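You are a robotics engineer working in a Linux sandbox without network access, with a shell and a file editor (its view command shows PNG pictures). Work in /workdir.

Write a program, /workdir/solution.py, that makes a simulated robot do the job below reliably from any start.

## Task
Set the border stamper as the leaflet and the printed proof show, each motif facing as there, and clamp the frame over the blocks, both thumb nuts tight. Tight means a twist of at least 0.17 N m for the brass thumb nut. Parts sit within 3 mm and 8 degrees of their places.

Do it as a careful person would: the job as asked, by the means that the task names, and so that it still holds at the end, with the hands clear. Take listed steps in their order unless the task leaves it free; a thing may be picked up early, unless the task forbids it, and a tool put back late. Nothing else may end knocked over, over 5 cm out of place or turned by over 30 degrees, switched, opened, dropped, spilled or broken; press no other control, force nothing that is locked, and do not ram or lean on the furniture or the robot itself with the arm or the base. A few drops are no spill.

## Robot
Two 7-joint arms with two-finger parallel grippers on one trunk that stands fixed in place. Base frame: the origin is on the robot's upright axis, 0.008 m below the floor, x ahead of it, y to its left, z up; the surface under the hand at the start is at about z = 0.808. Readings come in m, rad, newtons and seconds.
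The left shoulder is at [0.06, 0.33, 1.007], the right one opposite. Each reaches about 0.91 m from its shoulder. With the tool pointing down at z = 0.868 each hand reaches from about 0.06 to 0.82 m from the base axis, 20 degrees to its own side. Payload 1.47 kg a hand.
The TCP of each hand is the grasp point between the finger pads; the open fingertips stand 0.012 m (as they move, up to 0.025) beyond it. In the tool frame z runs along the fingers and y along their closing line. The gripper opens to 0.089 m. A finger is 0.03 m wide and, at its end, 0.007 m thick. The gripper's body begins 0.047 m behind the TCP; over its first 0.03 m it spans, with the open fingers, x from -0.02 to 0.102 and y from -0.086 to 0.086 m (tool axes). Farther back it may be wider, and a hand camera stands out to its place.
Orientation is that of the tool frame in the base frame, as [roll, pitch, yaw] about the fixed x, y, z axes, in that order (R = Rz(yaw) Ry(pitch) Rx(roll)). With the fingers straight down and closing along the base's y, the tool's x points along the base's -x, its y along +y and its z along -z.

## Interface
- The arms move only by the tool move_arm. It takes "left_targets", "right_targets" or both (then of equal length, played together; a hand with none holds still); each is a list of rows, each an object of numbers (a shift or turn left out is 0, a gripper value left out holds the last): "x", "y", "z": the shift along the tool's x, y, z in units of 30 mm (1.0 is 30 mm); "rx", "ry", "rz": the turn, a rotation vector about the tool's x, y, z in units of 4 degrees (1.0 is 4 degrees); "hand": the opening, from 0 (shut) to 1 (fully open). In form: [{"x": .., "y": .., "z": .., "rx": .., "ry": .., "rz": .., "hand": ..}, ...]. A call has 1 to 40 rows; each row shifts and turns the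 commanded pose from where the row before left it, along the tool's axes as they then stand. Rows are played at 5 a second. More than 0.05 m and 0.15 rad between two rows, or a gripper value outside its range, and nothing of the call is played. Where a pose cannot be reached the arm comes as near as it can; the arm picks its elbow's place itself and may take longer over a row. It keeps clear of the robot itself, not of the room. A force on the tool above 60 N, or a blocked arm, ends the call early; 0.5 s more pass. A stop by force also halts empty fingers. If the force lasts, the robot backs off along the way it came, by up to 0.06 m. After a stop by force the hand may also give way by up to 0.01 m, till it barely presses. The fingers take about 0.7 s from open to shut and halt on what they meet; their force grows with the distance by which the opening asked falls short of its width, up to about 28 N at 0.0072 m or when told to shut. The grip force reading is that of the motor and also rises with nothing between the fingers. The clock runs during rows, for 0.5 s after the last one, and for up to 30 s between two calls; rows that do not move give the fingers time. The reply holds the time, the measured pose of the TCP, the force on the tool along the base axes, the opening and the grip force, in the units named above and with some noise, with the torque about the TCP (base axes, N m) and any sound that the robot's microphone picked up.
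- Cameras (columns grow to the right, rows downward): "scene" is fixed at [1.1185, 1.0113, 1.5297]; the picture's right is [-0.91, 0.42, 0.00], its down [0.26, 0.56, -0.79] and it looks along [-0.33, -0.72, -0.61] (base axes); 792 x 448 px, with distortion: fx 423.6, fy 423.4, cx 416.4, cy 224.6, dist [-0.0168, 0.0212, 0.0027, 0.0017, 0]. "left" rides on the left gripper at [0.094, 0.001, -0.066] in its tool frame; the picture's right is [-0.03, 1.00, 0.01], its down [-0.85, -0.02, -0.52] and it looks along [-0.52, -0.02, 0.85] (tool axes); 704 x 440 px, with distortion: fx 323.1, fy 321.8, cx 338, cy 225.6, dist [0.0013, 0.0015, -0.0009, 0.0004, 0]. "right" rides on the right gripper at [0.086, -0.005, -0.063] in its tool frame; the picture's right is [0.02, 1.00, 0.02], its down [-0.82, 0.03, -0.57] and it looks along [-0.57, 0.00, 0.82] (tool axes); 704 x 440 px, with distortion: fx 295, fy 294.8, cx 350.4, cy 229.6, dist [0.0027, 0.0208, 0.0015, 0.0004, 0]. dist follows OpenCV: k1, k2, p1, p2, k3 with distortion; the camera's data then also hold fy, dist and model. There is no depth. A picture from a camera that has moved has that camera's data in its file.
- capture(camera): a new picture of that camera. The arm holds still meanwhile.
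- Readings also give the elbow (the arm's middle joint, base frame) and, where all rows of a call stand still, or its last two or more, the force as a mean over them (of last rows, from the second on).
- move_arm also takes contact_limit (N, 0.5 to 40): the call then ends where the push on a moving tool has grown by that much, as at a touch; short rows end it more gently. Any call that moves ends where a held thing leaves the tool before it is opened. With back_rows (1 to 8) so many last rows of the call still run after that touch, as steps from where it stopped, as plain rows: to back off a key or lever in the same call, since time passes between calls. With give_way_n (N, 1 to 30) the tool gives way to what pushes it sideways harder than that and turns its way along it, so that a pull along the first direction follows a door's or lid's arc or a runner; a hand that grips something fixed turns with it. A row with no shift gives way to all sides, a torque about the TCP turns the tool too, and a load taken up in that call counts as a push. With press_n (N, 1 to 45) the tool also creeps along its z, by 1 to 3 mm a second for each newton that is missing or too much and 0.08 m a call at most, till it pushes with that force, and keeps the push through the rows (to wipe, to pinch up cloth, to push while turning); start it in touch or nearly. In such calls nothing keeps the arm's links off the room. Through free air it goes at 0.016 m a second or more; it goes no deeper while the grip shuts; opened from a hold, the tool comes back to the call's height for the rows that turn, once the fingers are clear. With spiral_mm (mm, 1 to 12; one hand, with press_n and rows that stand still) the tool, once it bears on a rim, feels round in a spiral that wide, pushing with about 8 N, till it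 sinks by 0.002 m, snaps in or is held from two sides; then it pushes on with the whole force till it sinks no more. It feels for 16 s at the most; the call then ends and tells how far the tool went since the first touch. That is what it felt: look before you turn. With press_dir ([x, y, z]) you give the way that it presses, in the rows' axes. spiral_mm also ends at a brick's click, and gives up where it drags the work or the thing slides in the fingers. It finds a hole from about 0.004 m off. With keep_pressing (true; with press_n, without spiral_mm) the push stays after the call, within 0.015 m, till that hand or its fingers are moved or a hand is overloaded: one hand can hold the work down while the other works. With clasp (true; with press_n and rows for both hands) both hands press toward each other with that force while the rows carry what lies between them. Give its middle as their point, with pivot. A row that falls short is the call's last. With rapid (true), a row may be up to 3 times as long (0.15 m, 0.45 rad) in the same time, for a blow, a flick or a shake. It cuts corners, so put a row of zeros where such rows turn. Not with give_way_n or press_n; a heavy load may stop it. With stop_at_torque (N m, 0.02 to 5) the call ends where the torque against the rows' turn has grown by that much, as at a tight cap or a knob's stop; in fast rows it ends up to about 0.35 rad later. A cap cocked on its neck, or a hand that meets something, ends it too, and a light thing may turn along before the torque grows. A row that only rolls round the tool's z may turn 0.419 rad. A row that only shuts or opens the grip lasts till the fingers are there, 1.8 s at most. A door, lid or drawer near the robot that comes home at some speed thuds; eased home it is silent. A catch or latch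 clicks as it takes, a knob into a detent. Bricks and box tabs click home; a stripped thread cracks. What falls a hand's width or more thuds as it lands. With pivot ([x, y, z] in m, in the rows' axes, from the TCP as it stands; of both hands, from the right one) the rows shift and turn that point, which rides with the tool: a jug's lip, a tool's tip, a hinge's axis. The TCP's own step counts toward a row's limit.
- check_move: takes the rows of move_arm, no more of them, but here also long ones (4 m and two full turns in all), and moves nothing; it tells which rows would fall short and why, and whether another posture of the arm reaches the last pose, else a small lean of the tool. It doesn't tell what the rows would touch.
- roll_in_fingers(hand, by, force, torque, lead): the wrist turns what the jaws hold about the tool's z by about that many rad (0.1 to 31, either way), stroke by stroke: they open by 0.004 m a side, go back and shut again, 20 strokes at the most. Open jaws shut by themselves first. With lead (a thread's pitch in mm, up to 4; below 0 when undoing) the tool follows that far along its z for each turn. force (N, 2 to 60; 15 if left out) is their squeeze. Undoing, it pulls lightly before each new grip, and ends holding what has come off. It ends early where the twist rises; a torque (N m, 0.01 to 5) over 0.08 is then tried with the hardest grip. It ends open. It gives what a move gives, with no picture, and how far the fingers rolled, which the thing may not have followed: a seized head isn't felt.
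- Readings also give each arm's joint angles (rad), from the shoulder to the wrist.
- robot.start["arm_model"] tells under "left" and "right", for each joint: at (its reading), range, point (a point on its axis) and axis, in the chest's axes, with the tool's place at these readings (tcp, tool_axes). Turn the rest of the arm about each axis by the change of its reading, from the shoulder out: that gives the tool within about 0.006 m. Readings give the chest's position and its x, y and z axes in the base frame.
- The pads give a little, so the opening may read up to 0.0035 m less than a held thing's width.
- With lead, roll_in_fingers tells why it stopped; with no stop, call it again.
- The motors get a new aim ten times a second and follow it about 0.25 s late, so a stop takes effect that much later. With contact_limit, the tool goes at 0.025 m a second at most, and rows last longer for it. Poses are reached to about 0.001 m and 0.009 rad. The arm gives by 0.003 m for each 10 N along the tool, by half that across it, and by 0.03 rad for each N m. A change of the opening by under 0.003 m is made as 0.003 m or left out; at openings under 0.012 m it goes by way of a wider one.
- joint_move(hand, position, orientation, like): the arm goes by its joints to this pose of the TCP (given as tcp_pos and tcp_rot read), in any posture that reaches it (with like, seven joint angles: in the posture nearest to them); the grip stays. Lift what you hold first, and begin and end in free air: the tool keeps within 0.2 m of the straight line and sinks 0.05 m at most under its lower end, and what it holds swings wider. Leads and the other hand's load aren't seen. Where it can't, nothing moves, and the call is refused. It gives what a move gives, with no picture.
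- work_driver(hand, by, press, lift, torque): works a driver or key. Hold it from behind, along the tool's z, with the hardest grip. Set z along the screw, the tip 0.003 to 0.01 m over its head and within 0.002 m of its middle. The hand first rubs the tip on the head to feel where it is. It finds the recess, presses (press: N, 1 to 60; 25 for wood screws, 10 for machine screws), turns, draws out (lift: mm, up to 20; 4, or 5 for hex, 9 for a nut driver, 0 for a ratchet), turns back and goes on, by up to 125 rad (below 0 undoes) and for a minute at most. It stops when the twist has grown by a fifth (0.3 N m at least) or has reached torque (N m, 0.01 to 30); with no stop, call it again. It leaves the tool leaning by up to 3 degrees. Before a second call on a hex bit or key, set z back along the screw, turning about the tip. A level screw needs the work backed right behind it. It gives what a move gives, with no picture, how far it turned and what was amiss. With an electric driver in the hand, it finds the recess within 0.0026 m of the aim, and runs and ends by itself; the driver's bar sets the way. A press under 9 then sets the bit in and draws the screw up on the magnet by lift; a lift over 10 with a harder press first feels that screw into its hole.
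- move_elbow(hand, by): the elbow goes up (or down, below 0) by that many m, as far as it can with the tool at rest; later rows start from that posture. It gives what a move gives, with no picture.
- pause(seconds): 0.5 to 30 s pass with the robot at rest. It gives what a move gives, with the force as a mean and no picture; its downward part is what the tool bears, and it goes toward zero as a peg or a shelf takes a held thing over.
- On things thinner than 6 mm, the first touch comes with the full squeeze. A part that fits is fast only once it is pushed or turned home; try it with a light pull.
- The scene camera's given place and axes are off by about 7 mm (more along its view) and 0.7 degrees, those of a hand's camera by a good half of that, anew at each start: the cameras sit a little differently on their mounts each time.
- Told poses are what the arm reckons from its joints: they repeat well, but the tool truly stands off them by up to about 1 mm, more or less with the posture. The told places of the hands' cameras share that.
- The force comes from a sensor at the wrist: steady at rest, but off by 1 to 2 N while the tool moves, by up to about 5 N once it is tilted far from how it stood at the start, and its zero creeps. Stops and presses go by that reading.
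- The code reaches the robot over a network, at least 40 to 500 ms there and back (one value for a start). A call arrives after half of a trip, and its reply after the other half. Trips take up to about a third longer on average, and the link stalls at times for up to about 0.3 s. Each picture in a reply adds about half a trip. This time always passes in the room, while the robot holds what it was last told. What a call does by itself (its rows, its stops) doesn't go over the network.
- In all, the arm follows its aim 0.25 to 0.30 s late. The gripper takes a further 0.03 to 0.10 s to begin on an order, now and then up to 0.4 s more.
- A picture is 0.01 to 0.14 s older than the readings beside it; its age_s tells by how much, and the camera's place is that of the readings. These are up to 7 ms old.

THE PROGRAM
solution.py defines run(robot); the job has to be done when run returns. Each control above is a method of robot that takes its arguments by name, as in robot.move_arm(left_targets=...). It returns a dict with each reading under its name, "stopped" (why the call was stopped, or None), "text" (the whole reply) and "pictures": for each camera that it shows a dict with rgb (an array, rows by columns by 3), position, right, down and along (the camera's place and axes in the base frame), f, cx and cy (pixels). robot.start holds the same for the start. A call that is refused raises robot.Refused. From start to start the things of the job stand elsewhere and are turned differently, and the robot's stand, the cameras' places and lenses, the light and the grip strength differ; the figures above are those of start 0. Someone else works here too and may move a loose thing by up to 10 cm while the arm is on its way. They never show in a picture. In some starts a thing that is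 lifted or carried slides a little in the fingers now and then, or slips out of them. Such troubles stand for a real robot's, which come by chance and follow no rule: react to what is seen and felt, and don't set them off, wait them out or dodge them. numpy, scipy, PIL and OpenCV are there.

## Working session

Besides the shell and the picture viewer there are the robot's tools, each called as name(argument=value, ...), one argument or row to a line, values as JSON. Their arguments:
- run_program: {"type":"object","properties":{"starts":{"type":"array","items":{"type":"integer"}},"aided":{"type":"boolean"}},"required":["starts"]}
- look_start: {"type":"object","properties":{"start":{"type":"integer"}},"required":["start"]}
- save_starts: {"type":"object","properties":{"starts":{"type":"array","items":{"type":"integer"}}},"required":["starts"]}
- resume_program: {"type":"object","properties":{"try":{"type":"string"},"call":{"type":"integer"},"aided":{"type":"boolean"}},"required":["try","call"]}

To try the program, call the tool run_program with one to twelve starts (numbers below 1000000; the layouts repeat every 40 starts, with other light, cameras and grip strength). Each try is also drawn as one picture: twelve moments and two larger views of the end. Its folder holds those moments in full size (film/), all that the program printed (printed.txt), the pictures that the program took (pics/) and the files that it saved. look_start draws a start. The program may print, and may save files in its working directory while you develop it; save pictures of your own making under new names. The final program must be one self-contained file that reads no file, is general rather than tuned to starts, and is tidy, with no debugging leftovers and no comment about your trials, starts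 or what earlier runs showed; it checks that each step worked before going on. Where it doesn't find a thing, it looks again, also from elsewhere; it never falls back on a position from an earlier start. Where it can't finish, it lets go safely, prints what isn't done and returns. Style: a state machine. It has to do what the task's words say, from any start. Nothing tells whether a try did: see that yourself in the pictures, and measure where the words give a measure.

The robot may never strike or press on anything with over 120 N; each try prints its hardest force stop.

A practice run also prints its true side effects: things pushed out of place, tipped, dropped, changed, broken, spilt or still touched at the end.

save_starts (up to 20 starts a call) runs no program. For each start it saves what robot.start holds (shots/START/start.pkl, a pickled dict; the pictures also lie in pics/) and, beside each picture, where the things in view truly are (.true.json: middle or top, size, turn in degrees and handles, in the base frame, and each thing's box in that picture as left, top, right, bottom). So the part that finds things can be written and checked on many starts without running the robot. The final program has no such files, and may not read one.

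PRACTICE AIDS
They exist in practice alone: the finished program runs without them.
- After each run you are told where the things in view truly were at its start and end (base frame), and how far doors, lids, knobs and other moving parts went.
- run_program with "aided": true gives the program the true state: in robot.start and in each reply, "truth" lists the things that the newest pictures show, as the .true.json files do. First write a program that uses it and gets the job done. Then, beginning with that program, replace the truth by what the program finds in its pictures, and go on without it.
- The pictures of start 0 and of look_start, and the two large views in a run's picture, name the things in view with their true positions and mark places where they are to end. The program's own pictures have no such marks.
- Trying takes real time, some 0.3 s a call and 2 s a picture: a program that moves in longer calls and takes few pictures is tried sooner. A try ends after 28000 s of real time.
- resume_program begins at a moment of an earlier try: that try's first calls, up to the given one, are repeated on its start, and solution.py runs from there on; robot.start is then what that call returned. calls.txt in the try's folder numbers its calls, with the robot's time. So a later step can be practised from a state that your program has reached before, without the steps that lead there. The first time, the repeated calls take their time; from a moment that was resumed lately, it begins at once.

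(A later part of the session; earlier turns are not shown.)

run_program(
  starts=[41,43,50,42,46,51,56,57],
  aided=true,
)

```text
start 41: the program ran to its end; ended at 2356 s after 922 calls; force stops 0; side effects: bs nut0 on the floor; picture: runs/049_start41/film.png
truly, at the start (base frame, m): stamper bed middle [0.746, 0.228, 0.811], turned -131.0 degrees; green leaf block middle [0.515, -0.031, 0.813], turned -74.0 degrees; blue flower block middle [0.621, -0.007, 0.805], turned -115.0 degrees; green leaf block middle [0.442, -0.066, 0.813], turned 91.0 degrees; yellow diamond block middle [0.466, -0.204, 0.805], turned -124.0 degrees; red heart block middle [0.538, -0.121, 0.805], turned 164.0 degrees; yellow diamond block middle [0.572, -0.077, 0.805], turned -27.0 degrees; green leaf block middle [0.303, -0.121, 0.805], turned 88.0 degrees; blue flower block middle [0.557, 0.111, 0.805], turned -121.0 degrees; green leaf block middle [0.556, 0.031, 0.813], turned -104.0 degrees; clamp frame middle [0.653, 0.284, 0.814], turned -130.0 degrees; brass thumb nut middle [0.324, -0.015, 0.806], turned -126.0 degrees; brass thumb nut middle [0.372, -0.063, 0.809], turned 57.0 degrees; block board middle [0.472, -0.007, 0.797], turned -128.0 degrees; proof board middle [0.634, 0.3, 0.802], turned -130.0 degrees; filling cup middle [0.526, -0.365, 0.841], turned -1.0 degrees
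truly, at the end (base frame, m): stamper bed middle [0.511, -0.021, 0.817], turned -136.0 degrees; green leaf block middle [0.469, -0.063, 0.821], turned 44.0 degrees; blue flower block middle [0.447, -0.083, 0.821], turned -135.0 degrees; green leaf block middle [0.555, 0.021, 0.821], turned -136.0 degrees; yellow diamond block middle [0.489, -0.041, 0.821], turned 44.0 degrees; red heart block middle [0.511, -0.021, 0.821], turned -135.0 degrees; yellow diamond block middle [0.533, 0.0, 0.821], turned 44.0 degrees; green leaf block middle [0.597, 0.063, 0.821], turned 44.0 degrees; blue flower block middle [0.575, 0.042, 0.821], turned 135.0 degrees; green leaf block middle [0.426, -0.104, 0.821], turned -136.0 degrees; clamp frame middle [0.511, -0.022, 0.819], turned 45.0 degrees; brass thumb nut middle [1.785, 0.494, 0.006], turned -80.0 degrees; brass thumb nut middle [0.624, 0.09, 0.831], turned -172.0 degrees; trigger middle [0.617, -0.403, 0.943], turned to -0.0 degrees (shut 0.0, open 17.0)
truly, parts that move: trigger turns from 0 (shut) to 17 (open) degrees: -0 at the start, -0 to -0 on the way, -0 at the end; spray button slides from 0 (shut) to 5 (open) mm: -0 at the start, -0 to -0 on the way, -0 at the end; filler flap turns from 0 (shut) to 125 (open) degrees: 0 at the start, 0 to 0 on the way, 0 at the end; steam dial turns from 0 (shut) to 120 (open) degrees: 0 at the start, 0 to 0 on the way, 0 at the end
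[152] CLEAR_LANE: stopped in row 9 (left hand): the held thing left the tool; the commanded pose is now the measured
[323] SET_BLOCK: a diamond is missing
[507] PUT_NUT: stopped in row 11 (right hand): the held thing left the tool; the commanded pose is now the measured 
[611] PUT_NUT: a nut is missing
[713] PUT_NUT: a nut is missing
[815] PUT_NUT: a nut is missing
[917] PUT_NUT: a nut is missing
[922] Not done: 1 of the nuts are not tight; the stamper is not back in its place.

start 43: the program ran to its end; ended at 1481 s after 503 calls; force stops 0; side effects: none; picture: runs/049_start43/film.png
truly, at the start (base frame, m): stamper bed middle [0.786, 0.034, 0.813], turned -130.0 degrees; green leaf block middle [0.518, -0.343, 0.807], turned -60.0 degrees; blue flower block middle [0.37, -0.283, 0.807], turned 19.0 degrees; green leaf block middle [0.586, -0.273, 0.811], turned 60.0 degrees; yellow diamond block middle [0.502, -0.265, 0.815], turned -127.0 degrees; red heart block middle [0.44, -0.232, 0.815], turned 164.0 degrees; yellow diamond block middle [0.317, -0.247, 0.807], turned -101.0 degrees; green leaf block middle [0.596, -0.142, 0.815], turned -152.0 degrees; blue flower block middle [0.662, -0.175, 0.807], turned -70.0 degrees; green leaf block middle [0.356, -0.152, 0.807], turned -4.0 degrees; clamp frame middle [0.704, 0.097, 0.815], turned -133.0 degrees; brass thumb nut middle [0.492, -0.04, 0.811], turned 64.0 degrees; brass thumb nut middle [0.546, -0.069, 0.811], turned 59.0 degrees; block board middle [0.518, -0.173, 0.799], turned -121.0 degrees; trigger middle [0.603, -0.524, 0.945], turned to -0.0 degrees (shut 0.0, open 17.0); filling cup middle [0.522, -0.485, 0.843], turned 12.0 degrees
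truly, at the end (base frame, m): stamper bed middle [0.786, 0.033, 0.813], turned -130.0 degrees; green leaf block middle [0.747, -0.012, 0.817], turned 50.0 degrees; blue flower block middle [0.844, 0.101, 0.817], turned -40.0 degrees; green leaf block middle [0.825, 0.078, 0.817], turned -130.0 degrees; yellow diamond block middle [0.766, 0.011, 0.817], turned -130.0 degrees; red heart block middle [0.786, 0.034, 0.817], turned -131.0 degrees; yellow diamond block middle [0.806, 0.056, 0.817], turned -131.0 degrees; green leaf block middle [0.708, -0.058, 0.817], turned -130.0 degrees; blue flower block middle [0.727, -0.035, 0.817], turned 50.0 degrees; green leaf block middle [0.864, 0.125, 0.817], turned 50.0 degrees; clamp frame middle [0.786, 0.034, 0.815], turned -130.0 degrees; brass thumb nut middle [0.888, 0.153, 0.827], turned -17.0 degrees; brass thumb nut middle [0.683, -0.087, 0.827], turned 131.0 degrees; trigger middle [0.603, -0.524, 0.945], turned to -0.0 degrees (shut 0.0, open 17.0); filling cup middle [0.522, -0.485, 0.843], turned 12.0 degrees
truly, parts that move: trigger turns from 0 (shut) to 17 (open) degrees: -0 at the start, -0 to -0 on the way, -0 at the end; filler flap turns from 0 (shut) to 125 (open) degrees: 0 at the start, 0 to 0 on the way, 0 at the end; spray button slides from 0 (shut) to 5 (open) mm: -0 at the start, -0 to -0 on the way, -0 at the end; steam dial turns from 0 (shut) to 120 (open) degrees: 0 at the start, 0 to 0 on the way, 0 at the end
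[178] PULL_BED: the bed has slipped out of the fingers
[503] The stamper is set and clamped.

start 50: the program ran to its end; ended at 1447 s after 497 calls; force stops 0; side effects: none; picture: runs/049_start50/film.png
truly, at the start (base frame, m): stamper bed middle [0.811, 0.102, 0.81], turned -141.0 degrees; green leaf block middle [0.566, -0.011, 0.812], turned -90.0 degrees; blue flower block middle [0.657, -0.124, 0.804], turned -159.0 degrees; green leaf block middle [0.57, -0.213, 0.804], turned 70.0 degrees; yellow diamond block middle [0.682, -0.071, 0.804], turned 146.0 degrees; red heart block middle [0.464, -0.266, 0.804], turned -87.0 degrees; yellow diamond block middle [0.49, -0.098, 0.812], turned 25.0 degrees; green leaf block middle [0.537, 0.046, 0.812], turned 78.0 degrees; blue flower block middle [0.545, -0.078, 0.812], turned -167.0 degrees; green leaf block middle [0.361, -0.131, 0.804], turned -77.0 degrees; clamp frame middle [0.717, 0.158, 0.808], turned 171.0 degrees; brass thumb nut middle [0.437, -0.175, 0.8], turned -29.0 degrees; brass thumb nut middle [0.444, -0.071, 0.808], turned 156.0 degrees; block board middle [0.52, -0.084, 0.797], turned -137.0 degrees; filling cup middle [0.491, -0.383, 0.84], turned -4.0 degrees; trigger middle [0.566, -0.475, 0.942], turned to -0.0 degrees (shut 0.0, open 17.0)
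truly, at the end (base frame, m): stamper bed middle [0.816, 0.102, 0.81], turned -141.0 degrees; green leaf block middle [0.862, 0.14, 0.814], turned -140.0 degrees; blue flower block middle [0.886, 0.159, 0.814], turned -141.0 degrees; green leaf block middle [0.723, 0.025, 0.814], turned -139.0 degrees; yellow diamond block middle [0.839, 0.121, 0.814], turned -140.0 degrees; red heart block middle [0.816, 0.102, 0.814], turned -141.0 degrees; yellow diamond block middle [0.793, 0.083, 0.814], turned 39.0 degrees; green leaf block middle [0.769, 0.063, 0.814], turned 41.0 degrees; blue flower block middle [0.746, 0.044, 0.814], turned -141.0 degrees; green leaf block middle [0.908, 0.178, 0.814], turned 39.0 degrees; clamp frame middle [0.816, 0.102, 0.813], turned 39.0 degrees; brass thumb nut middle [0.694, 0.001, 0.824], turned 66.0 degrees; brass thumb nut middle [0.938, 0.202, 0.824], turned -24.0 degrees; trigger middle [0.566, -0.475, 0.942], turned to -0.0 degrees (shut 0.0, open 17.0); filling cup middle [0.491, -0.383, 0.84], turned -4.0 degrees; water sprayer middle [0.575, -0.493, 0.89], turned -64.0 degrees
truly, parts that move: trigger turns from 0 (shut) to 17 (open) degrees: -0 at the start, -0 to -0 on the way, -0 at the end; filler flap turns from 0 (shut) to 125 (open) degrees: 0 at the start, 0 to 0 on the way, 0 at the end; spray button slides from 0 (shut) to 5 (open) mm: -0 at the start, -0 to -0 on the way, -0 at the end; steam dial turns from 0 (shut) to 120 (open) degrees: 0 at the start, 0 to 0 on the way, 0 at the end
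[497] The stamper is set and clamped.

start 42: the program ran to its end; ended at 887 s after 406 calls; force stops 0; side effects: none; picture: runs/049_start42/film.png
truly, at the start (base frame, m): stamper bed middle [0.715, 0.251, 0.812], turned -90.0 degrees; green leaf block middle [0.723, 0.03, 0.815], turned -137.0 degrees; blue flower block middle [0.621, -0.18, 0.815], turned -94.0 degrees; green leaf block middle [0.658, -0.109, 0.815], turned 34.0 degrees; yellow diamond block middle [0.584, -0.227, 0.806], turned 102.0 degrees; red heart block middle [0.6, -0.113, 0.815], turned 68.0 degrees; yellow diamond block middle [0.732, -0.065, 0.815], turned 67.0 degrees; green leaf block middle [0.64, -0.238, 0.806], turned 87.0 degrees; blue flower block middle [0.682, -0.054, 0.815], turned 144.0 degrees; green leaf block middle [0.727, -0.225, 0.806], turned 169.0 degrees; clamp frame middle [0.614, 0.213, 0.81], turned -155.0 degrees; brass thumb nut middle [0.794, -0.147, 0.802], turned 17.0 degrees; brass thumb nut middle [0.604, 0.011, 0.81], turned 96.0 degrees; proof board middle [0.6, 0.232, 0.803], turned -83.0 degrees; block board middle [0.678, -0.082, 0.799], turned -84.0 degrees
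truly, at the end (base frame, m): stamper bed middle [0.722, -0.047, 0.818], turned -87.0 degrees; green leaf block middle [0.724, -0.106, 0.823], turned 92.0 degrees; blue flower block middle [0.621, -0.18, 0.815], turned -94.0 degrees; green leaf block middle [0.727, -0.166, 0.823], turned -88.0 degrees; yellow diamond block middle [0.584, -0.227, 0.806], turned 102.0 degrees; red heart block middle [0.6, -0.113, 0.815], turned 68.0 degrees; yellow diamond block middle [0.613, -0.045, 0.815], turned -150.0 degrees; green leaf block middle [0.64, -0.238, 0.806], turned 87.0 degrees; blue flower block middle [0.726, -0.136, 0.823], turned -177.0 degrees; green leaf block middle [0.716, 0.074, 0.823], turned 93.0 degrees; clamp frame middle [0.626, 0.234, 0.815], turned -84.0 degrees; brass thumb nut middle [0.794, -0.147, 0.802], turned 17.0 degrees; brass thumb nut middle [0.604, 0.011, 0.81], turned 96.0 degrees
truly, parts that move: spray button slides from 0 (shut) to 5 (open) mm: -0 at the start, -0 to -0 on the way, -0 at the end; steam dial turns from 0 (shut) to 120 (open) degrees: 0 at the start, 0 to 0 on the way, 0 at the end; filler flap turns from 0 (shut) to 125 (open) degrees: 0 at the start, 0 to 0 on the way, 0 at the end
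[121] CLEAR_LANE: the bed is not where it was
[245] SET_BLOCK: the bed is not where it was
[286] SET_BLOCK: the bed is not where it was
[324] SET_BLOCK: the bed is not where it was
[363] SET_BLOCK: the bed is not where it was
[401] SET_BLOCK: the bed is not where it was
[406] Not done: 6 blocks are not set; the frame is not on; 2 of the nuts are not tight; the stamper is not back in i

start 46: the program ran to its end; ended at 1456 s after 499 calls; force stops 0; side effects: none; picture: runs/049_start46/film.png
truly, at the start (base frame, m): stamper bed middle [0.761, 0.04, 0.809], turned -137.0 degrees; green leaf block middle [0.404, -0.171, 0.812], turned 177.0 degrees; blue flower block middle [0.461, -0.357, 0.803], turned -107.0 degrees; green leaf block middle [0.331, -0.253, 0.803], turned 67.0 degrees; yellow diamond block middle [0.623, -0.152, 0.803], turned 30.0 degrees; red heart block middle [0.462, -0.039, 0.812], turned 117.0 degrees; yellow diamond block middle [0.559, -0.228, 0.803], turned 110.0 degrees; green leaf block middle [0.478, -0.174, 0.812], turned -65.0 degrees; blue flower block middle [0.458, -0.226, 0.812], turned -173.0 degrees; green leaf block middle [0.582, -0.067, 0.807], turned -53.0 degrees; clamp frame middle [0.703, 0.122, 0.812], turned -130.0 degrees; brass thumb nut middle [0.381, -0.085, 0.799], turned 90.0 degrees; brass thumb nut middle [0.368, -0.31, 0.799], turned -49.0 degrees; block board middle [0.479, -0.159, 0.796], turned -124.0 degrees; filling cup middle [0.447, -0.453, 0.839], turned 25.0 degrees; wooden clapper middle [0.585, -0.408, 0.814], turned -62.0 degrees
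truly, at the end (base frame, m): stamper bed middle [0.76, 0.038, 0.809], turned -136.0 degrees; green leaf block middle [0.803, 0.079, 0.813], turned -136.0 degrees; blue flower block middle [0.825, 0.1, 0.813], turned -136.0 degrees; green leaf block middle [0.847, 0.12, 0.813], turned 44.0 degrees; yellow diamond block middle [0.738, 0.018, 0.813], turned 44.0 degrees; red heart block middle [0.76, 0.038, 0.813], turned -136.0 degrees; yellow diamond block middle [0.782, 0.058, 0.813], turned -136.0 degrees; green leaf block middle [0.716, -0.003, 0.813], turned 44.0 degrees; blue flower block middle [0.695, -0.023, 0.813], turned 134.0 degrees; green leaf block middle [0.673, -0.044, 0.813], turned -136.0 degrees; clamp frame middle [0.76, 0.037, 0.812], turned 44.0 degrees; brass thumb nut middle [0.874, 0.147, 0.823], turned 86.0 degrees; brass thumb nut middle [0.645, -0.071, 0.823], turned 36.0 degrees; trigger middle [0.564, -0.533, 0.941], turned to -0.0 degrees (shut 0.0, open 17.0); filling cup middle [0.447, -0.453, 0.839], turned 25.0 degrees; water sprayer middle [0.562, -0.553, 0.889], turned -94.0 degrees
truly, parts that move: trigger turns from 0 (shut) to 17 (open) degrees: -0 at the start, -0 to -0 on the way, -0 at the end; filler flap turns from 0 (shut) to 125 (open) degrees: 0 at the start, 0 to 0 on the way, 0 at the end; spray button slides from 0 (shut) to 5 (open) mm: -0 at the start, -0 to -0 on the way, -0 at the end; steam dial turns from 0 (shut) to 120 (open) degrees: 0 at the start, 0 to 0 on the way, 0 at the end
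[472] RETURN_BED: the bed did not slide: stopped in row 36 (right hand): the force on the tool changed by as much as
[499] The stamper is set and clamped.

start 51: the program ran to its end; ended at 1666 s after 560 calls; force stops 0; side effects: none; picture: runs/049_start51/film.png
truly, at the start (base frame, m): stamper bed middle [0.781, 0.237, 0.827], turned -131.0 degrees; green leaf block middle [0.388, -0.099, 0.822], turned -38.0 degrees; blue flower block middle [0.333, -0.01, 0.822], turned 178.0 degrees; green leaf block middle [0.502, -0.096, 0.83], turned -93.0 degrees; yellow diamond block middle [0.393, 0.099, 0.822], turned 98.0 degrees; red heart block middle [0.49, 0.213, 0.822], turned -155.0 degrees; yellow diamond block middle [0.542, 0.038, 0.83], turned -46.0 degrees; green leaf block middle [0.425, 0.142, 0.822], turned 141.0 degrees; blue flower block middle [0.609, 0.047, 0.83], turned -167.0 degrees; green leaf block middle [0.619, -0.025, 0.822], turned 128.0 degrees; clamp frame middle [0.704, 0.328, 0.826], turned -95.0 degrees; brass thumb nut middle [0.312, -0.072, 0.817], turned 15.0 degrees; brass thumb nut middle [0.514, 0.139, 0.826], turned -90.0 degrees; filling cup middle [0.478, -0.24, 0.857], turned 52.0 degrees; trigger middle [0.634, -0.314, 0.96], turned to -0.0 degrees (shut 0.0, open 17.0); block board middle [0.514, 0.038, 0.814], turned -129.0 degrees
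truly, at the end (base frame, m): stamper bed middle [0.78, 0.239, 0.827], turned -131.0 degrees; green leaf block middle [0.702, 0.149, 0.832], turned -131.0 degrees; blue flower block middle [0.84, 0.307, 0.832], turned -41.0 degrees; green leaf block middle [0.741, 0.194, 0.832], turned 49.0 degrees; yellow diamond block middle [0.8, 0.262, 0.832], turned 49.0 degrees; red heart block middle [0.781, 0.239, 0.832], turned -131.0 degrees; yellow diamond block middle [0.761, 0.217, 0.832], turned 49.0 degrees; green leaf block middle [0.859, 0.33, 0.832], turned 49.0 degrees; blue flower block middle [0.722, 0.171, 0.832], turned -41.0 degrees; green leaf block middle [0.819, 0.285, 0.832], turned -131.0 degrees; clamp frame middle [0.781, 0.24, 0.83], turned 49.0 degrees; brass thumb nut middle [0.677, 0.12, 0.841], turned -31.0 degrees; brass thumb nut middle [0.883, 0.359, 0.841], turned -32.0 degrees; creased tea-dyed calico middle [0.54, -0.65, 0.861], its own corners [[0.533, -0.468, 0.861], [0.374, -0.679, 0.861], [0.539, -0.815, 0.861], [0.699, -0.607, 0.861]], 100% lying open
truly, parts that move: trigger turns from 0 (shut) to 17 (open) degrees: -0 at the start, -0 to -0 on the way, -0 at the end; filler flap turns from 0 (shut) to 125 (open) degrees: 0 at the start, 0 to 0 on the way, 0 at the end; spray button slides from 0 (shut) to 5 (open) mm: -0 at the start, -0 to -0 on the way, -0 at the end; steam dial turns from 0 (shut) to 120 (open) degrees: 0 at the start, 0 to 0 on the way, 0 at the end
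[453] PUT_NUT: the nut is not where it was
[560] The stamper is set and clamped.

start 56: the program ran to its end; ended at 1451 s after 449 calls; force stops 0; side effects: none; picture: runs/049_start56/film.png
truly, at the start (base frame, m): stamper bed middle [0.438, 0.206, 0.815], turned -90.0 degrees; green leaf block middle [0.437, -0.016, 0.814], turned -116.0 degrees; blue flower block middle [0.257, -0.259, 0.809], turned -91.0 degrees; green leaf block middle [0.333, -0.068, 0.818], turned 128.0 degrees; yellow diamond block middle [0.365, -0.173, 0.818], turned 136.0 degrees; red heart block middle [0.407, -0.343, 0.809], turned 164.0 degrees; yellow diamond block middle [0.265, -0.16, 0.809], turned 36.0 degrees; green leaf block middle [0.495, -0.26, 0.809], turned 53.0 degrees; blue flower block middle [0.493, -0.125, 0.809], turned 13.0 degrees; green leaf block middle [0.432, -0.156, 0.818], turned 98.0 degrees; clamp frame middle [0.374, 0.161, 0.818], turned 66.0 degrees; brass thumb nut middle [0.305, -0.314, 0.805], turned 30.0 degrees; brass thumb nut middle [0.287, -0.06, 0.814], turned -107.0 degrees; proof board middle [0.335, 0.176, 0.806], turned -90.0 degrees; spray button middle [0.647, 0.265, 0.941], slid to -0.0 (shut 0.0, open 0.005); filler flap middle [0.645, 0.253, 0.912], turned to 0.0 degrees (shut 0.0, open 125.0)
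truly, at the end (base frame, m): stamper bed middle [0.439, 0.206, 0.815], turned -90.0 degrees; green leaf block middle [0.438, 0.086, 0.819], turned -90.0 degrees; blue flower block middle [0.44, 0.295, 0.819], turned 0.0 degrees; green leaf block middle [0.439, 0.265, 0.819], turned -90.0 degrees; yellow diamond block middle [0.438, 0.235, 0.819], turned -90.0 degrees; red heart block middle [0.439, 0.206, 0.819], turned -90.0 degrees; yellow diamond block middle [0.439, 0.176, 0.819], turned 90.0 degrees; green leaf block middle [0.44, 0.326, 0.819], turned 90.0 degrees; blue flower block middle [0.438, 0.116, 0.819], turned 0.0 degrees; green leaf block middle [0.438, 0.146, 0.819], turned 90.0 degrees; clamp frame middle [0.438, 0.205, 0.818], turned -90.0 degrees; brass thumb nut middle [0.438, 0.048, 0.829], turned -123.0 degrees; brass thumb nut middle [0.439, 0.364, 0.829], turned -23.0 degrees; leaflet middle [0.352, 0.604, 0.93], turned -87.0 degrees
truly, parts that move: spray button slides from 0 (shut) to 5 (open) mm: -0 at the start, -0 to -0 on the way, -0 at the end; filler flap turns from 0 (shut) to 125 (open) degrees: 0 at the start, 0 to 0 on the way, 0 at the end; steam dial turns from 0 (shut) to 120 (open) degrees: 0 at the start, 0 to 0 on the way, 0 at the end; grey power button slides from 0 (shut) to 2 (open) mm: -0 at the start, -0 to -0 on the way, -0 at the end; trigger turns from 0 (shut) to 17 (open) degrees: -0 at the start, -0 to -0 on the way, -0 at the end
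[449] The stamper is set and clamped.

start 57: the program ran to its end; ended at 1452 s after 475 calls; force stops 0; side effects: none; picture: runs/049_start57/film.png
truly, at the start (base frame, m): stamper bed middle [0.793, 0.101, 0.808], turned -140.0 degrees; green leaf block middle [0.453, -0.132, 0.81], turned -166.0 degrees; blue flower block middle [0.307, -0.108, 0.802], turned 40.0 degrees; green leaf block middle [0.559, -0.099, 0.81], turned 159.0 degrees; yellow diamond block middle [0.618, -0.122, 0.802], turned 139.0 degrees; red heart block middle [0.405, -0.233, 0.802], turned -141.0 degrees; yellow diamond block middle [0.448, -0.197, 0.81], turned -58.0 degrees; green leaf block middle [0.392, -0.122, 0.81], turned 0.0 degrees; blue flower block middle [0.484, -0.022, 0.81], turned -89.0 degrees; green leaf block middle [0.482, 0.083, 0.802], turned 3.0 degrees; clamp frame middle [0.711, 0.205, 0.807], turned -171.0 degrees; brass thumb nut middle [0.359, -0.189, 0.798], turned 91.0 degrees; brass thumb nut middle [0.329, -0.049, 0.798], turned -147.0 degrees; block board middle [0.48, -0.084, 0.795], turned -138.0 degrees; filling cup middle [0.465, -0.398, 0.838], turned -17.0 degrees; trigger middle [0.564, -0.478, 0.94], turned to -0.0 degrees (shut 0.0, open 17.0)
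truly, at the end (base frame, m): stamper bed middle [0.799, 0.099, 0.808], turned -141.0 degrees; green leaf block middle [0.706, 0.024, 0.812], turned -141.0 degrees; blue flower block middle [0.868, 0.155, 0.812], turned 129.0 degrees; green leaf block middle [0.845, 0.137, 0.812], turned -141.0 degrees; yellow diamond block middle [0.822, 0.118, 0.812], turned -141.0 degrees; red heart block middle [0.799, 0.099, 0.812], turned -141.0 degrees; yellow diamond block middle [0.776, 0.08, 0.812], turned -141.0 degrees; green leaf block middle [0.753, 0.061, 0.812], turned 39.0 degrees; blue flower block middle [0.729, 0.042, 0.812], turned 39.0 degrees; green leaf block middle [0.893, 0.175, 0.812], turned 39.0 degrees; clamp frame middle [0.799, 0.099, 0.811], turned -141.0 degrees; brass thumb nut middle [0.921, 0.198, 0.822], turned -133.0 degrees; brass thumb nut middle [0.676, 0.0, 0.822], turned -145.0 degrees; trigger middle [0.564, -0.478, 0.94], turned to -0.0 degrees (shut 0.0, open 17.0); filling cup middle [0.465, -0.398, 0.838], turned -17.0 degrees; water sprayer middle [0.571, -0.497, 0.888], turned -68.0 degrees
truly, parts that move: trigger turns from 0 (shut) to 17 (open) degrees: -0 at the start, -0 to -0 on the way, -0 at the end; filler flap turns from 0 (shut) to 125 (open) degrees: 0 at the start, 0 to 0 on the way, 0 at the end; spray button slides from 0 (shut) to 5 (open) mm: -0 at the start, -0 to -0 on the way, -0 at the end
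[475] The stamper is set and clamped.
```

```bash
cd /workdir; dev/lg 049_start42 0 130 170 | grep -av "feel\|elbow" | head -60; echo ....; dev/lg 049_start42 215 290 170 | grep -av "feel\|elbow"
```

```text
[0 p0] FIND_BED cpu 1
[22 p6] SURVEY cpu 24
[31 p9] bed True (-0.8 -1.6 0.3 y-0.0 t0.0) 0.64 err[ 0.1 -0.2 0.8] y-0.4 t0
[52 p16] parts nut(240.3 -109.5 8.0 y-80.8 t0.0)0.89 leaf(475.9 15.8 0.0 y-100.3 t0.0)0.80 leaf(489.3 -71.3 0.0 y176.8 t0.0)0.77 diamond(316.0 19.5 8.0 y-22.7 t0.0)0.77 f
[52 p16] STOW_FRAME cpu 62
[55 p17] confirm left frame (38.3 -100.3 10.7 y-64.7 t3.2) 0.66 err[0.4 0.2 0.1] y-0.1 t3
[58 p17] held frame 42.0 27.8 (0.7 -0.0 25.0 y180.0 t179.9)
[64 p17] put (17.1 -89.6 16.0 y6.7 t0.0)
[64 p17] READ_PROOF cpu 63
[70 p19] COUNT_PARTS cpu 64
[80 p22] parts nut(397.0 81.5 0.0 y-107.3 t0.0)0.90 leaf(489.1 -71.4 0.0 y176.8 t0.0)0.77 leaf(475.6 15.7 0.0 y-100.3 t0.0)0.78 diamond(315.9 19.3 8.0 y157.2 t0.0)0.81 fl
[80 p22] CLEAR_LANE cpu 80
[80 p22] place (293.8 8.9 0.0 y3.0 t0.0) board (333.2 -34.6 0.0 y6.2 t0.0) cup [554. 173. 0.]
[83 p23] confirm left flower (305.5 -31.3 8.0 y144.4 t0.0) 0.77 err[-0.3 -0.4 -0.2] y-0.0 t0
[86 p23] held flower 20.0 17.9 (-5.6 -0.0 37.6 y-90.0 t164.9)
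[90 p24] load (-5.5 0.0 37.6 y-90.0 t164.9) err[-0.7 -0.1 0.3] y-0.6 t1
[90 p24] bed True (-0.2 -0.7 -0.8 y0.0 t0.0) 0.68 err[-0.6 0. 0. ] y-0.4 t0
[92 p24] FIT True left flower tool off [0. 0.2 1. ] lean 15 head 90
[94 p24] CLEAR_LANE cpu 86
[97 p25] confirm left leaf (220.3 8.9 8.0 y-46.8 t0.0) 0.72 err[-0.5 0.5 -0.2] y-0.2 t0
[100 p25] held leaf 20.0 18.5 (-5.7 -0.0 37.1 y-180.0 t165.0)
[104 p26] load (-5.8 -0.1 37.0 y-180.0 t165.0) err[ 0.5 0.3 -0.4] y-0.6 t0
[104 p26] bed True (0.0 -0.1 -0.7 y-0.0 t0.0) 0.62 err[-0. -0.2 0.2] y-0.4 t0
[106 p26] FIT True left leaf tool off [-0.3 0.3 0.9] lean 15 head 0
[108 p26] CLEAR_LANE cpu 88
[111 p27] confirm left leaf (360.3 -54.5 8.0 y124.2 t0.0) 0.78 err[ 0.2 -0.1 -0.2] y-0.2 t0
[116 p27] held leaf 20.0 19.0 (-18.1 -0.0 34.5 y-0.0 t134.9)
[121 p28] load (-18.6 -0.0 34.0 y0.0 t134.9) err[ 0.2 -0.4 0.5] y0.1 t0
[121 p28] bed False (0.0 -0.1 0.0 y-0.0 t0.0) 0.62 err[-0. -0.2 0.8] y-0.4 t0
[121 p28] !! CLEAR_LANE: the bed is not where it was 
[121 p28] RECOVER cpu 91
[129 p28] put (255.7 -50.1 8.0 y0.0 t0.0)
....
[231 p45] bed True (297.7 8.7 6.0 y2.8 t0.0) 0.70 err[-0.2 0.1 0.8] y-0.5 t0
[231 p45] SET_BLOCK cpu 138
[235 p46] confirm right leaf (543.9 -34.1 0.0 y30.3 t0.0) 0.82 err[-0.7 -0.8 0.8] y-0.0 t0
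[240 p46] held leaf 20.0 18.3 (-18.0 -0.0 34.4 y-0.0 t135.3)
[245 p47] load (-18.0 0.0 34.5 y-0.0 t135.3) err[-0.1 -1.4 0.2] y-0.3 t0
[245 p47] bed False (297.7 8.7 4.9 y2.8 t0.0) 0.72 err[-0.2 0. -0.3] y-0.6 t0
[245 p47] !! SET_BLOCK: the bed is not where it was 
[245 p47] RECOVER cpu 139
[253 p47] put (341.3 -58.0 8.0 y60.0 t0.0)
[262 p50] bed True (298.0 8.8 6.0 y2.9 t0.0) 0.70 err[-0.2 -0.2 0.8] y-0.5 t0
[271 p53] parts nut(240.6 -109.2 8.0 y-13.7 t0.0)0.85 nut(397.3 81.1 0.0 y159.2 t0.0)0.89 diamond(297.3 -99.3 8.0 y120.2 t0.0)0.77 heart(365.0 -112.1 8.0 y158.1 t0.0)0.71
[271 p53] STOW_FRAME cpu 164
[271 p53] COUNT_PARTS cpu 164
[271 p53] SET_BLOCK cpu 164
[274 p54] confirm right leaf (341.0 -58.1 8.0 y59.5 t0.0) 0.79 err[-0.3 -0.8 -0.2] y0.1 t0
[281 p54] held leaf 20.0 18.1 (-17.8 -0.0 34.2 y-0.0 t135.0)
[286 p55] load (-17.9 0.0 34.1 y0.0 t135.0) err[ 0.6 -0.7 -0.6] y0.4 t0
[286 p55] bed False (298.1 8.7 4.9 y2.8 t0.0) 0.72 err[-0.2 -0.4 -0.3] y-0.6 t0
[286 p55] !! SET_BLOCK: the bed is not where it was 
[286 p55] RECOVER cpu 166
```

```bash
cd /workdir && dev/lg 049_start41 485 540 200; sed -n '500,509p' runs/049_start41/calls.txt | cut -c1-250; awk '$1>=499 && $1<=508' runs/049_start41/joints.txt | cut -d' ' -f1,19-
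```

```text
[487 p97] feel True [ 0.1 0.3 12. ] 0.28 [-0.9 1.1 -0.7]
[489 p97] put (337.6 -94.5 10.9 y-60.0 t25.0)
[489 p97] PUT_NUT cpu 303
[498 p100] parts nut(339.2 -96.7 8.0 y-149.3 t0.0)0.83
[501 p101] confirm right nut (339.7 -96.4 8.0 y-149.3 t0.0) 0.85 err[-0.3 -0.5 -0.1] y12.3 t0
[504 p101] feel False [0.1 0.4 0. ] 0.07 [-0.5 0.2 -0.5]
[505 p101] held nut 25.2 18.8 (0.4 -0.0 33.5 y-120.0 t179.6)
[507 p101] STOP stopped in row 11 (right hand): the held thing left the tool; the commanded pose is now the measured one
[507 p101] SHORT right (398.7 -127.6 883.2 y42.4 t179.5) goal (398.1 -131.7 882.8 y44.5 t179.3) n 1 joints [0.115, -0.14, 0.422, 2.44, 0.072, 0.838, -0.255] elbow [ 64. -308. 1304.1] ["right joints al
[507 p101] !! PUT_NUT: stopped in row 11 (right hand): the held thing left the tool; the commanded pose is now the measured one 
[507 p101] RECOVER cpu 307
[508 p101] NOTE heard: thud
[519 p104] bed True (340.9 -18.9 6.0 y-5.3 t0.0) 0.73 err[-0.1 0.5 0.1] y0.3 t0
[528 p107] bed True (340.8 -19.0 4.7 y-5.3 t0.1) 0.69 err[-0. 0.6 -1.2] y0.4 t0
[528 p107] sits False nut (1.6 0.2 -3.2 y-1.0 t16.7) 0.16 err[-225. -221.3 1.4] y5.4 t0
[537 p110] parts
[537 p110] COUNT_PARTS cpu 339
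500 1319.4 s pause
501 1319.5 s capture
502 1321.5 s move_arm
503 1322.4 s move_arm
504 1324.1 s move_arm
505 1325.3 s move_arm
506 1326.8 s move_arm
507 1329.6 s move_arm
508 1331.2 s pause
509 1332.3 s move_arm
499 0.4528 0.0315 0.8896
500 0.4528 0.0316 0.8896
502 0.4519 0.0308 0.8546
503 0.4531 0.0301 0.8545
504 0.4528 0.0309 0.8348
505 0.4528 0.031 0.8351
506 0.453 0.0309 0.8901
507 0.3987 -0.1276 0.8832
508 0.3992 -0.1274 0.8835
```

```bash
cd /workdir && ls runs/049_start42/pics | sed -n '50,60p;90,100p'; cat dev/lib.py | head -60; cat src/30_view.py
```

```text
095_left.png
099_left.json
099_left.png
107_left.json
107_left.png
115_left.json
115_left.png
123_left.json
123_left.png
131_left.json
131_left.png
233_right.png
257_right.json
257_right.png
261_right.json
261_right.png
264_right.json
264_right.png
268_right.json
268_right.png
279_right.json
279_right.png
import glob,pickle,time,sys,json
from common import truth,start
for _f in sorted(glob.glob('/workdir/src/*.py')): exec(compile(open(_f).read(),_f,'exec'))
np.set_printoptions(precision=4,suppress=True,linewidth=170)
def told(p):
    C=shift(*p['position']);C[:3,:3]=Rotation.from_matrix(np.array([p['right'],p['down'],p['along']]).T).as_matrix();return C
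KIND={'green leaf block':'leaf','blue flower block':'flower','yellow diamond block':'diamond','red heart block':'heart','brass thumb nut':'nut','stamper bed':'bed','clamp frame':'frame','proof board':'proof','block board':'board'}
def tpose(t): return flat_pose(np.array(t['centre'])-Z*t['size'][2]/2,t['yaw']*DEG)
def draw(view,items,centre=None,half=(40,40),k=5,hiders=()):
    c=np.rint(view.project(centre)).astype(int) if centre is not None else np.array([352,220])
    o=c-half
    M=np.array([[k,0,-o[0]*k],[0,k,-o[1]*k]],float)
    im=cv2.warpAffine((255*view.image**.7).astype(np.uint8),M,(int(2*half[0]*k),int(2*half[1]*k)),flags=cv2.INTER_CUBIC)[...,::-1].copy()
    for sh,pose in items:
        px,n,seen=view.edges(sh,pose);seen&=view.shows(apply(pose,sh.points),hiders)
        for p in px[seen]: cv2.circle(im,tuple(np.rint((p-o)*k*4).astype(int)),4 if k>1.5 else 2,(255,0,255),-1,cv2.LINE_AA,2)
    return im
def sheet(ims,cols,name='/workdir/view/a.png'):
    h=max(i.shape[0] for i in ims);w=max(i.shape[1] for i in ims)
    ims=[np.pad(i,((0,h-i.shape[0]),(0,w-i.shape[1]),(0,0))) for i in ims]
    while len(ims)%cols: ims.append(ims[0]*0)
    cv2.imwrite(name,np.vstack([np.hstack(ims[i:i+cols]) for i in range(0,len(ims),cols)]))
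def show(P): return f"({P[0,3]*1e3:.1f} {P[1,3]*1e3:.1f} {P[2,3]*1e3:.1f} yaw {yaw_of(P)/DEG:.1f} tilt {tilt_of(P)/DEG:.1f})"
def tool(st,h): return shift(*st[h+'_tcp_pos'])@turn(Rotation.from_euler('xyz',st[h+'_tcp_rot']).as_rotvec())
def calib(st,h,pics=()):
    p=dict(st['pictures'][h]);M=inv(tool(st,h))@told(p);p['rgb']=np.mean([p['rgb']]+[q['rgb'] for q in pics],0)
    v=[View(p,M)];sh=finger_shape(st[h+'_grip_width'])
    q=refine(sh,search(sh,np.eye(4),v,leeway(4,4),sigmas=(6,4,3,2,1.4,1,0,0)),v,leeway(3,3,.25,.25))
    return inv(M)@inv(q)@M,score(sh,q,v),v[0],sh,q
SETS=sorted(glob.glob('/workdir/runs/01[12]_start*/data.pkl'),key=lambda f:int(f.split('start')[1].split('/')[0]))
def load(f):
    st,D=pickle.load(open(f,'rb'))
    T=list({(t['name'],tuple(t['centre'])):t for d in D for t in d[5] if t['name'] in KIND}.values())
    E={h:calib(st,h,[d[2] for d in D if d[1]==h])[0] for h in ('left','right')}
    V={}
    for d in D: V.setdefault((d[0],d[1][0]),[]).append(View(d[2],told(d[2])@E[d[1]],[b.at(d[3]) for b in finger_boxes(d[4])]))
    for t in T: t['kind']=KIND[t['name']]
    return int(f.split('start')[1].split('/')[0]),V,T,{t['kind']:tpose(t) for t in T}
class Fake:
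    def __init__(s,st): s.start=st
def bench_of(T):
    K={KIND[t['name']]:t for t in T if t['name'] in KIND}
    b=Bench(Thing('bed',tpose(K['bed'])))
    b.frame=Thing('frame',tpose(K['frame']));b.board=Box.slab(*K['board']['size'][:2],0,BOARD_TOP).at(at_height(tpose(K['board']),b.home[2,3]))
    b.proof=Box.slab(.35,.105,0,BOARD_TOP).at(at_height(tpose(K['proof']),b.home[2,3]) if 'proof' in K else b.at(.01,-.12)@turn(Z*.06))
    b.loose=[Thing(KIND[t['name']],tpose(t)) for t in T if KIND.get(t['name']) in list(MOTIFS)+['nut']]
    for t in T:
        if t['name']=='filling cup': b.cup=np.array(t['centre'])-Z*.0475
    return b

def rich(o):
    if isinstance(o, tuple) and len(o) == 2 and isinstance(o[0], str) and o[0][0] == '@':
        x = object.__new__(globals()[o[0][1:]]); vars(x).update(rich(o[1])); return x
    if isinstance(o, list): return [rich(v) for v in o]
    if type(o) is dict: return {k: rich(v) for k, v in o.items()}
    return o
class Run:
    def __init__(s,d):
        s.d=D=f'/workdir/runs/{d}/';s.looks=pickle.load(open(D+'looks.pkl','rb'));s.pics=sorted(glob.glob(D+'pics/*.png'),key=lambda f:int(f.split('/')[-1].split('_')[0]))[-len(s.looks):]
        s.snaps=pickle.load(open(D+'snap.pkl','rb')) if glob.glob(D+'snap.pkl') else {}
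# ---------------------------------------------------------------- pictures, and fitting shapes to them

def blur(image, sigma):
    return cv2.GaussianBlur(image, (0, 0), sigma)


class View:
    """A picture, freed of distortion, with the pose of its camera and the fingers that stand in it."""

    def __init__(self, picture, camera, fingers=()):
        self.camera, self.fingers = camera, list(fingers)
        self.focal, self.centre = np.array([picture["f"], picture["fy"]]), np.array([picture["cx"], picture["cy"]])
        lens = np.r_[np.c_[np.diag(self.focal), self.centre], [Z]]
        size = picture["rgb"].shape[1::-1]
        source = cv2.initUndistortRectifyMap(lens, np.array(picture["dist"]), None, lens, size, cv2.CV_32FC2)[0]
        self.image = cv2.remap(np.float32(picture["rgb"]) / 255, source, None, cv2.INTER_CUBIC,
                               borderMode=cv2.BORDER_REPLICATE).clip(0, 1)
        self.framed = np.float32(((source > 3) & (source < np.subtract(size, 4))).all(-1))
        self.free = self.framed.copy()
        for box in self.fingers:
            outline = cv2.convexHull(np.int32(self.project(box.corners())))
            cv2.fillConvexPoly(self.free, outline, 0)
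            cv2.polylines(self.free, [outline], True, 0, 7)
        self.field = edge_field(self.image)
        self._blurred = {0: self.field}

    def project(self, points):
        local = apply(inv(self.camera), points)
        return local[..., :2] / np.maximum(local[..., 2:], 0.005) * self.focal + self.centre

    @staticmethod
    def sample(layer, pixels):
        spots = np.float32(pixels).clip(-9, 9999).reshape(len(np.atleast_2d(pixels)), -1, 2)
        return cv2.remap(layer, spots, None, cv2.INTER_LINEAR).reshape(pixels.shape[:-1] + layer.shape[2:])

    def shows(self, points, hiders=()):
        """Which points are in the picture and behind neither the fingers nor the other boxes."""
        seen = self.sample(self.framed, self.project(points)) > 0.9
        for box in self.fingers + list(hiders):
            seen &= ~box.hides(points, place_of(self.camera))
        return seen

    def edges(self, shape, poses):
        """Pixels and normals of a shape's edge samples, and which of them the shape leaves in sight."""
        local = inv(self.camera) @ poses
        points, ways = apply(local, shape.points), shape.ways @ np.swapaxes(local[..., :3, :3], -1, -2)
        flat = points[..., :2] / np.maximum(points[..., 2:], 0.005)
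        normals = unit(ways[..., :2] - flat * ways[..., 2:])[..., ::-1] * (1, -1)
        return flat * self.focal + self.centre, normals, shape.shown(-points @ local[..., :3, :3])

    def agreement(self, pixels, normals, sigma=0):
        """From 1 where the picture has an edge with that normal to -1 where it has one across it."""
        if sigma not in self._blurred:
            self._blurred[sigma] = blur(self.field, sigma)
        return dot(self.sample(self._blurred[sigma], pixels), doubled(normals))


def doubled(normals):
    """Directions by twice their angle, so that opposite ones are the same."""
    x, y = normals[..., 0], normals[..., 1]
    return np.stack([x * x - y * y, 2 * x * y], -1)


def channels(image):
    """Brightness and two colour differences, which are weighted up."""
    return image @ np.float32([[0.33, 0.33, 0.33], [1, -1, 0], [0.5, 0.5, -1]]).T


def edge_field(image):
    """The doubled normal of the edge at each pixel, as long as the edge stands out from those around."""
    down, across = np.gradient(blur(channels(np.sqrt(image + 0.03)), 0.7), axis=(0, 1))
    strength = (across ** 2 + down ** 2).sum(-1)
    around = 0.5 * strength + blur(strength, 2.0) + 0.006 ** 2
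    return doubled(np.stack([across, down], -1)).sum(2) / around[..., None]


def score(shape, poses, views, sigma=0, hiders=()):
    """How well the pictures bear out the shape's edges, at one pose or at each of a stack of nearby ones."""
    total, count = 0.0, 1e-6
    points = apply(poses.reshape(-1, 4, 4)[0], shape.points)
    for view in views:
        pixels, normals, seen = view.edges(shape, poses)
        seen = seen & view.shows(points, hiders)
        total = total + (view.agreement(pixels, normals, sigma) * seen).sum(-1)
        count = count + seen.sum(-1)
    return total / np.sqrt(count)


def likeness(shape, pose, views, hiders=()):
    """Correlation of the shape's edges with all edges within its outline; 0 if too little of it shows."""
    sums, share = np.full(3, 1e-9), 0.0
    for view in views:
        pixels, normals, seen = view.edges(shape, pose)
        shown = view.shows(apply(pose, shape.points), hiders)
        if (seen & shown).sum() < 0.1 * seen.sum():
            continue
        inside, outline = np.zeros(view.free.shape, np.uint8), cv2.convexHull(np.int32(pixels[seen & shown] + 0.5))
        cv2.polylines(cv2.fillConvexPoly(inside, outline, 1), [outline], True, 1, 3)
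        rows, columns = np.nonzero(inside)
        spots = np.c_[columns, rows]
        nearest = np.flatnonzero(seen)[cKDTree(pixels[seen]).query(spots)[1]]
        drawn = doubled(normals[nearest]) * np.exp(-dot(spots - pixels[nearest], normals[nearest]) ** 2 / 4)[:, None]
        drawn, found = drawn[shown[nearest]], view.field[rows, columns][shown[nearest]]
        sums += (drawn * found).sum(), (drawn ** 2).sum(), (found ** 2).sum()
        share += (seen & shown).sum() / seen.sum()
    return sums[0] / np.sqrt(sums[1] * max(sums[2], 0.5 * sums[1])) * min(share / 0.2, 1)


def nudged(poses, steps, middle):
    """Poses shifted along their own axes and turned about a point of theirs, by six numbers each."""
    steps = np.atleast_2d(steps)
    moves = np.tile(np.eye(4), (len(steps), 1, 1))
    moves[:, :3, :3] = Rotation.from_rotvec(steps[:, 3:]).as_matrix()
    moves[:, :3, 3] = steps[:, :3] + middle - moves[:, :3, :3] @ middle
    return poses @ moves


def search(shape, seeds, views, spread, hiders=(), sigmas=(3, 2, 2, 1.4, 1, 1, 0, 0)):
    """The best pose near the seeds, by keeping the best of ever finer random steps."""
    chance = np.random.default_rng(0)
    poses = np.array(seeds).reshape(-1, 4, 4)
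    for level, sigma in enumerate(sigmas):
        parents = poses[np.arange(max(300, 2 * len(poses))) % len(poses)]
        steps = chance.normal(size=(len(parents), 6)) * spread * 0.68 ** level
        poses = np.r_[poses, nudged(parents, steps, shape.middle)]
        poses = poses[np.argsort(-score(shape, poses, views, sigma, hiders))[:40 // (level + 1)]]
    return poses[0]


def edge_offsets(view, pixels, normals, reach):
    """How far along its normal the nearest clear edge lies from each pixel, and how clear it is."""
    steps = np.arange(-reach - 1, reach + 1.1, 0.5)
    spots = pixels[:, None] + steps[:, None] * normals[:, None]
    along = normals[:, None, ::-1] * (1, -1)
    profile = channels(sum(view.sample(view.image, spots + side * along) for side in (-1, 0, 1)) / 3)
    slope = np.linalg.norm(ndimage.gaussian_filter1d(profile, 1.0, axis=1, order=1, mode="nearest"), axis=-1)
    before, here, after = slope[:, :-2], slope[:, 1:-1], slope[:, 2:]
    merit = np.sqrt(here) * (here >= np.maximum(before, after)) * np.exp(-(steps[1:-1] / reach) ** 2)
    best = np.arange(len(pixels)), merit.argmax(1)
    fine = (after - before)[best] / np.maximum((2 * here - before - after)[best], 1e-9) / 4
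    offsets = steps[1:-1][best[1]] + fine.clip(-0.5, 0.5)
    clear = view.agreement(pixels + offsets[:, None] * normals, normals).clip(0, 1)
    return offsets, clear ** 2 * (merit[best] > 0)


def refine(shape, expected, views, spread, hiders=()):
    """Draws the shape's edges onto those in the pictures; spread tells how far it may be off the expected pose."""
    pose, trust = expected, 1 / np.maximum(spread, 1e-6) ** 2
    for reach in (3, 2.5, 2, 1.5, 1.5, 1.5):
        off = shift(*-shape.middle) @ inv(expected) @ pose @ shift(*shape.middle)
        matrix, pull = np.diag(trust), -trust * np.r_[place_of(off), turn_of(off)]
        probes = apply(nudged(pose, np.eye(6) * 1e-5, shape.middle), shape.points)
        for view in views:
            pixels, normals, seen = view.edges(shape, pose)
            seen &= view.shows(probes[0], hiders)
            if seen.any():
                offsets, weights = edge_offsets(view, pixels[seen], normals[seen], reach)
                slopes = dot(view.project(probes[:, seen]) - pixels[seen], normals[seen]) / 1e-5
                weighted = slopes * weights / (1 + (2 * offsets / reach) ** 2)
                matrix, pull = matrix + weighted @ slopes.T, pull + weighted @ offsets
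        pose = nudged(pose, np.linalg.solve(matrix, pull), shape.middle)[0]
    return pose


def leeway(across=0.0, up=0.0, tilt=0.0, spin=0.0):
    """How far a pose may be off, in millimetres and degrees."""
    return np.array([across * MM, across * MM, up * MM, tilt * DEG, tilt * DEG, spin * DEG])
```

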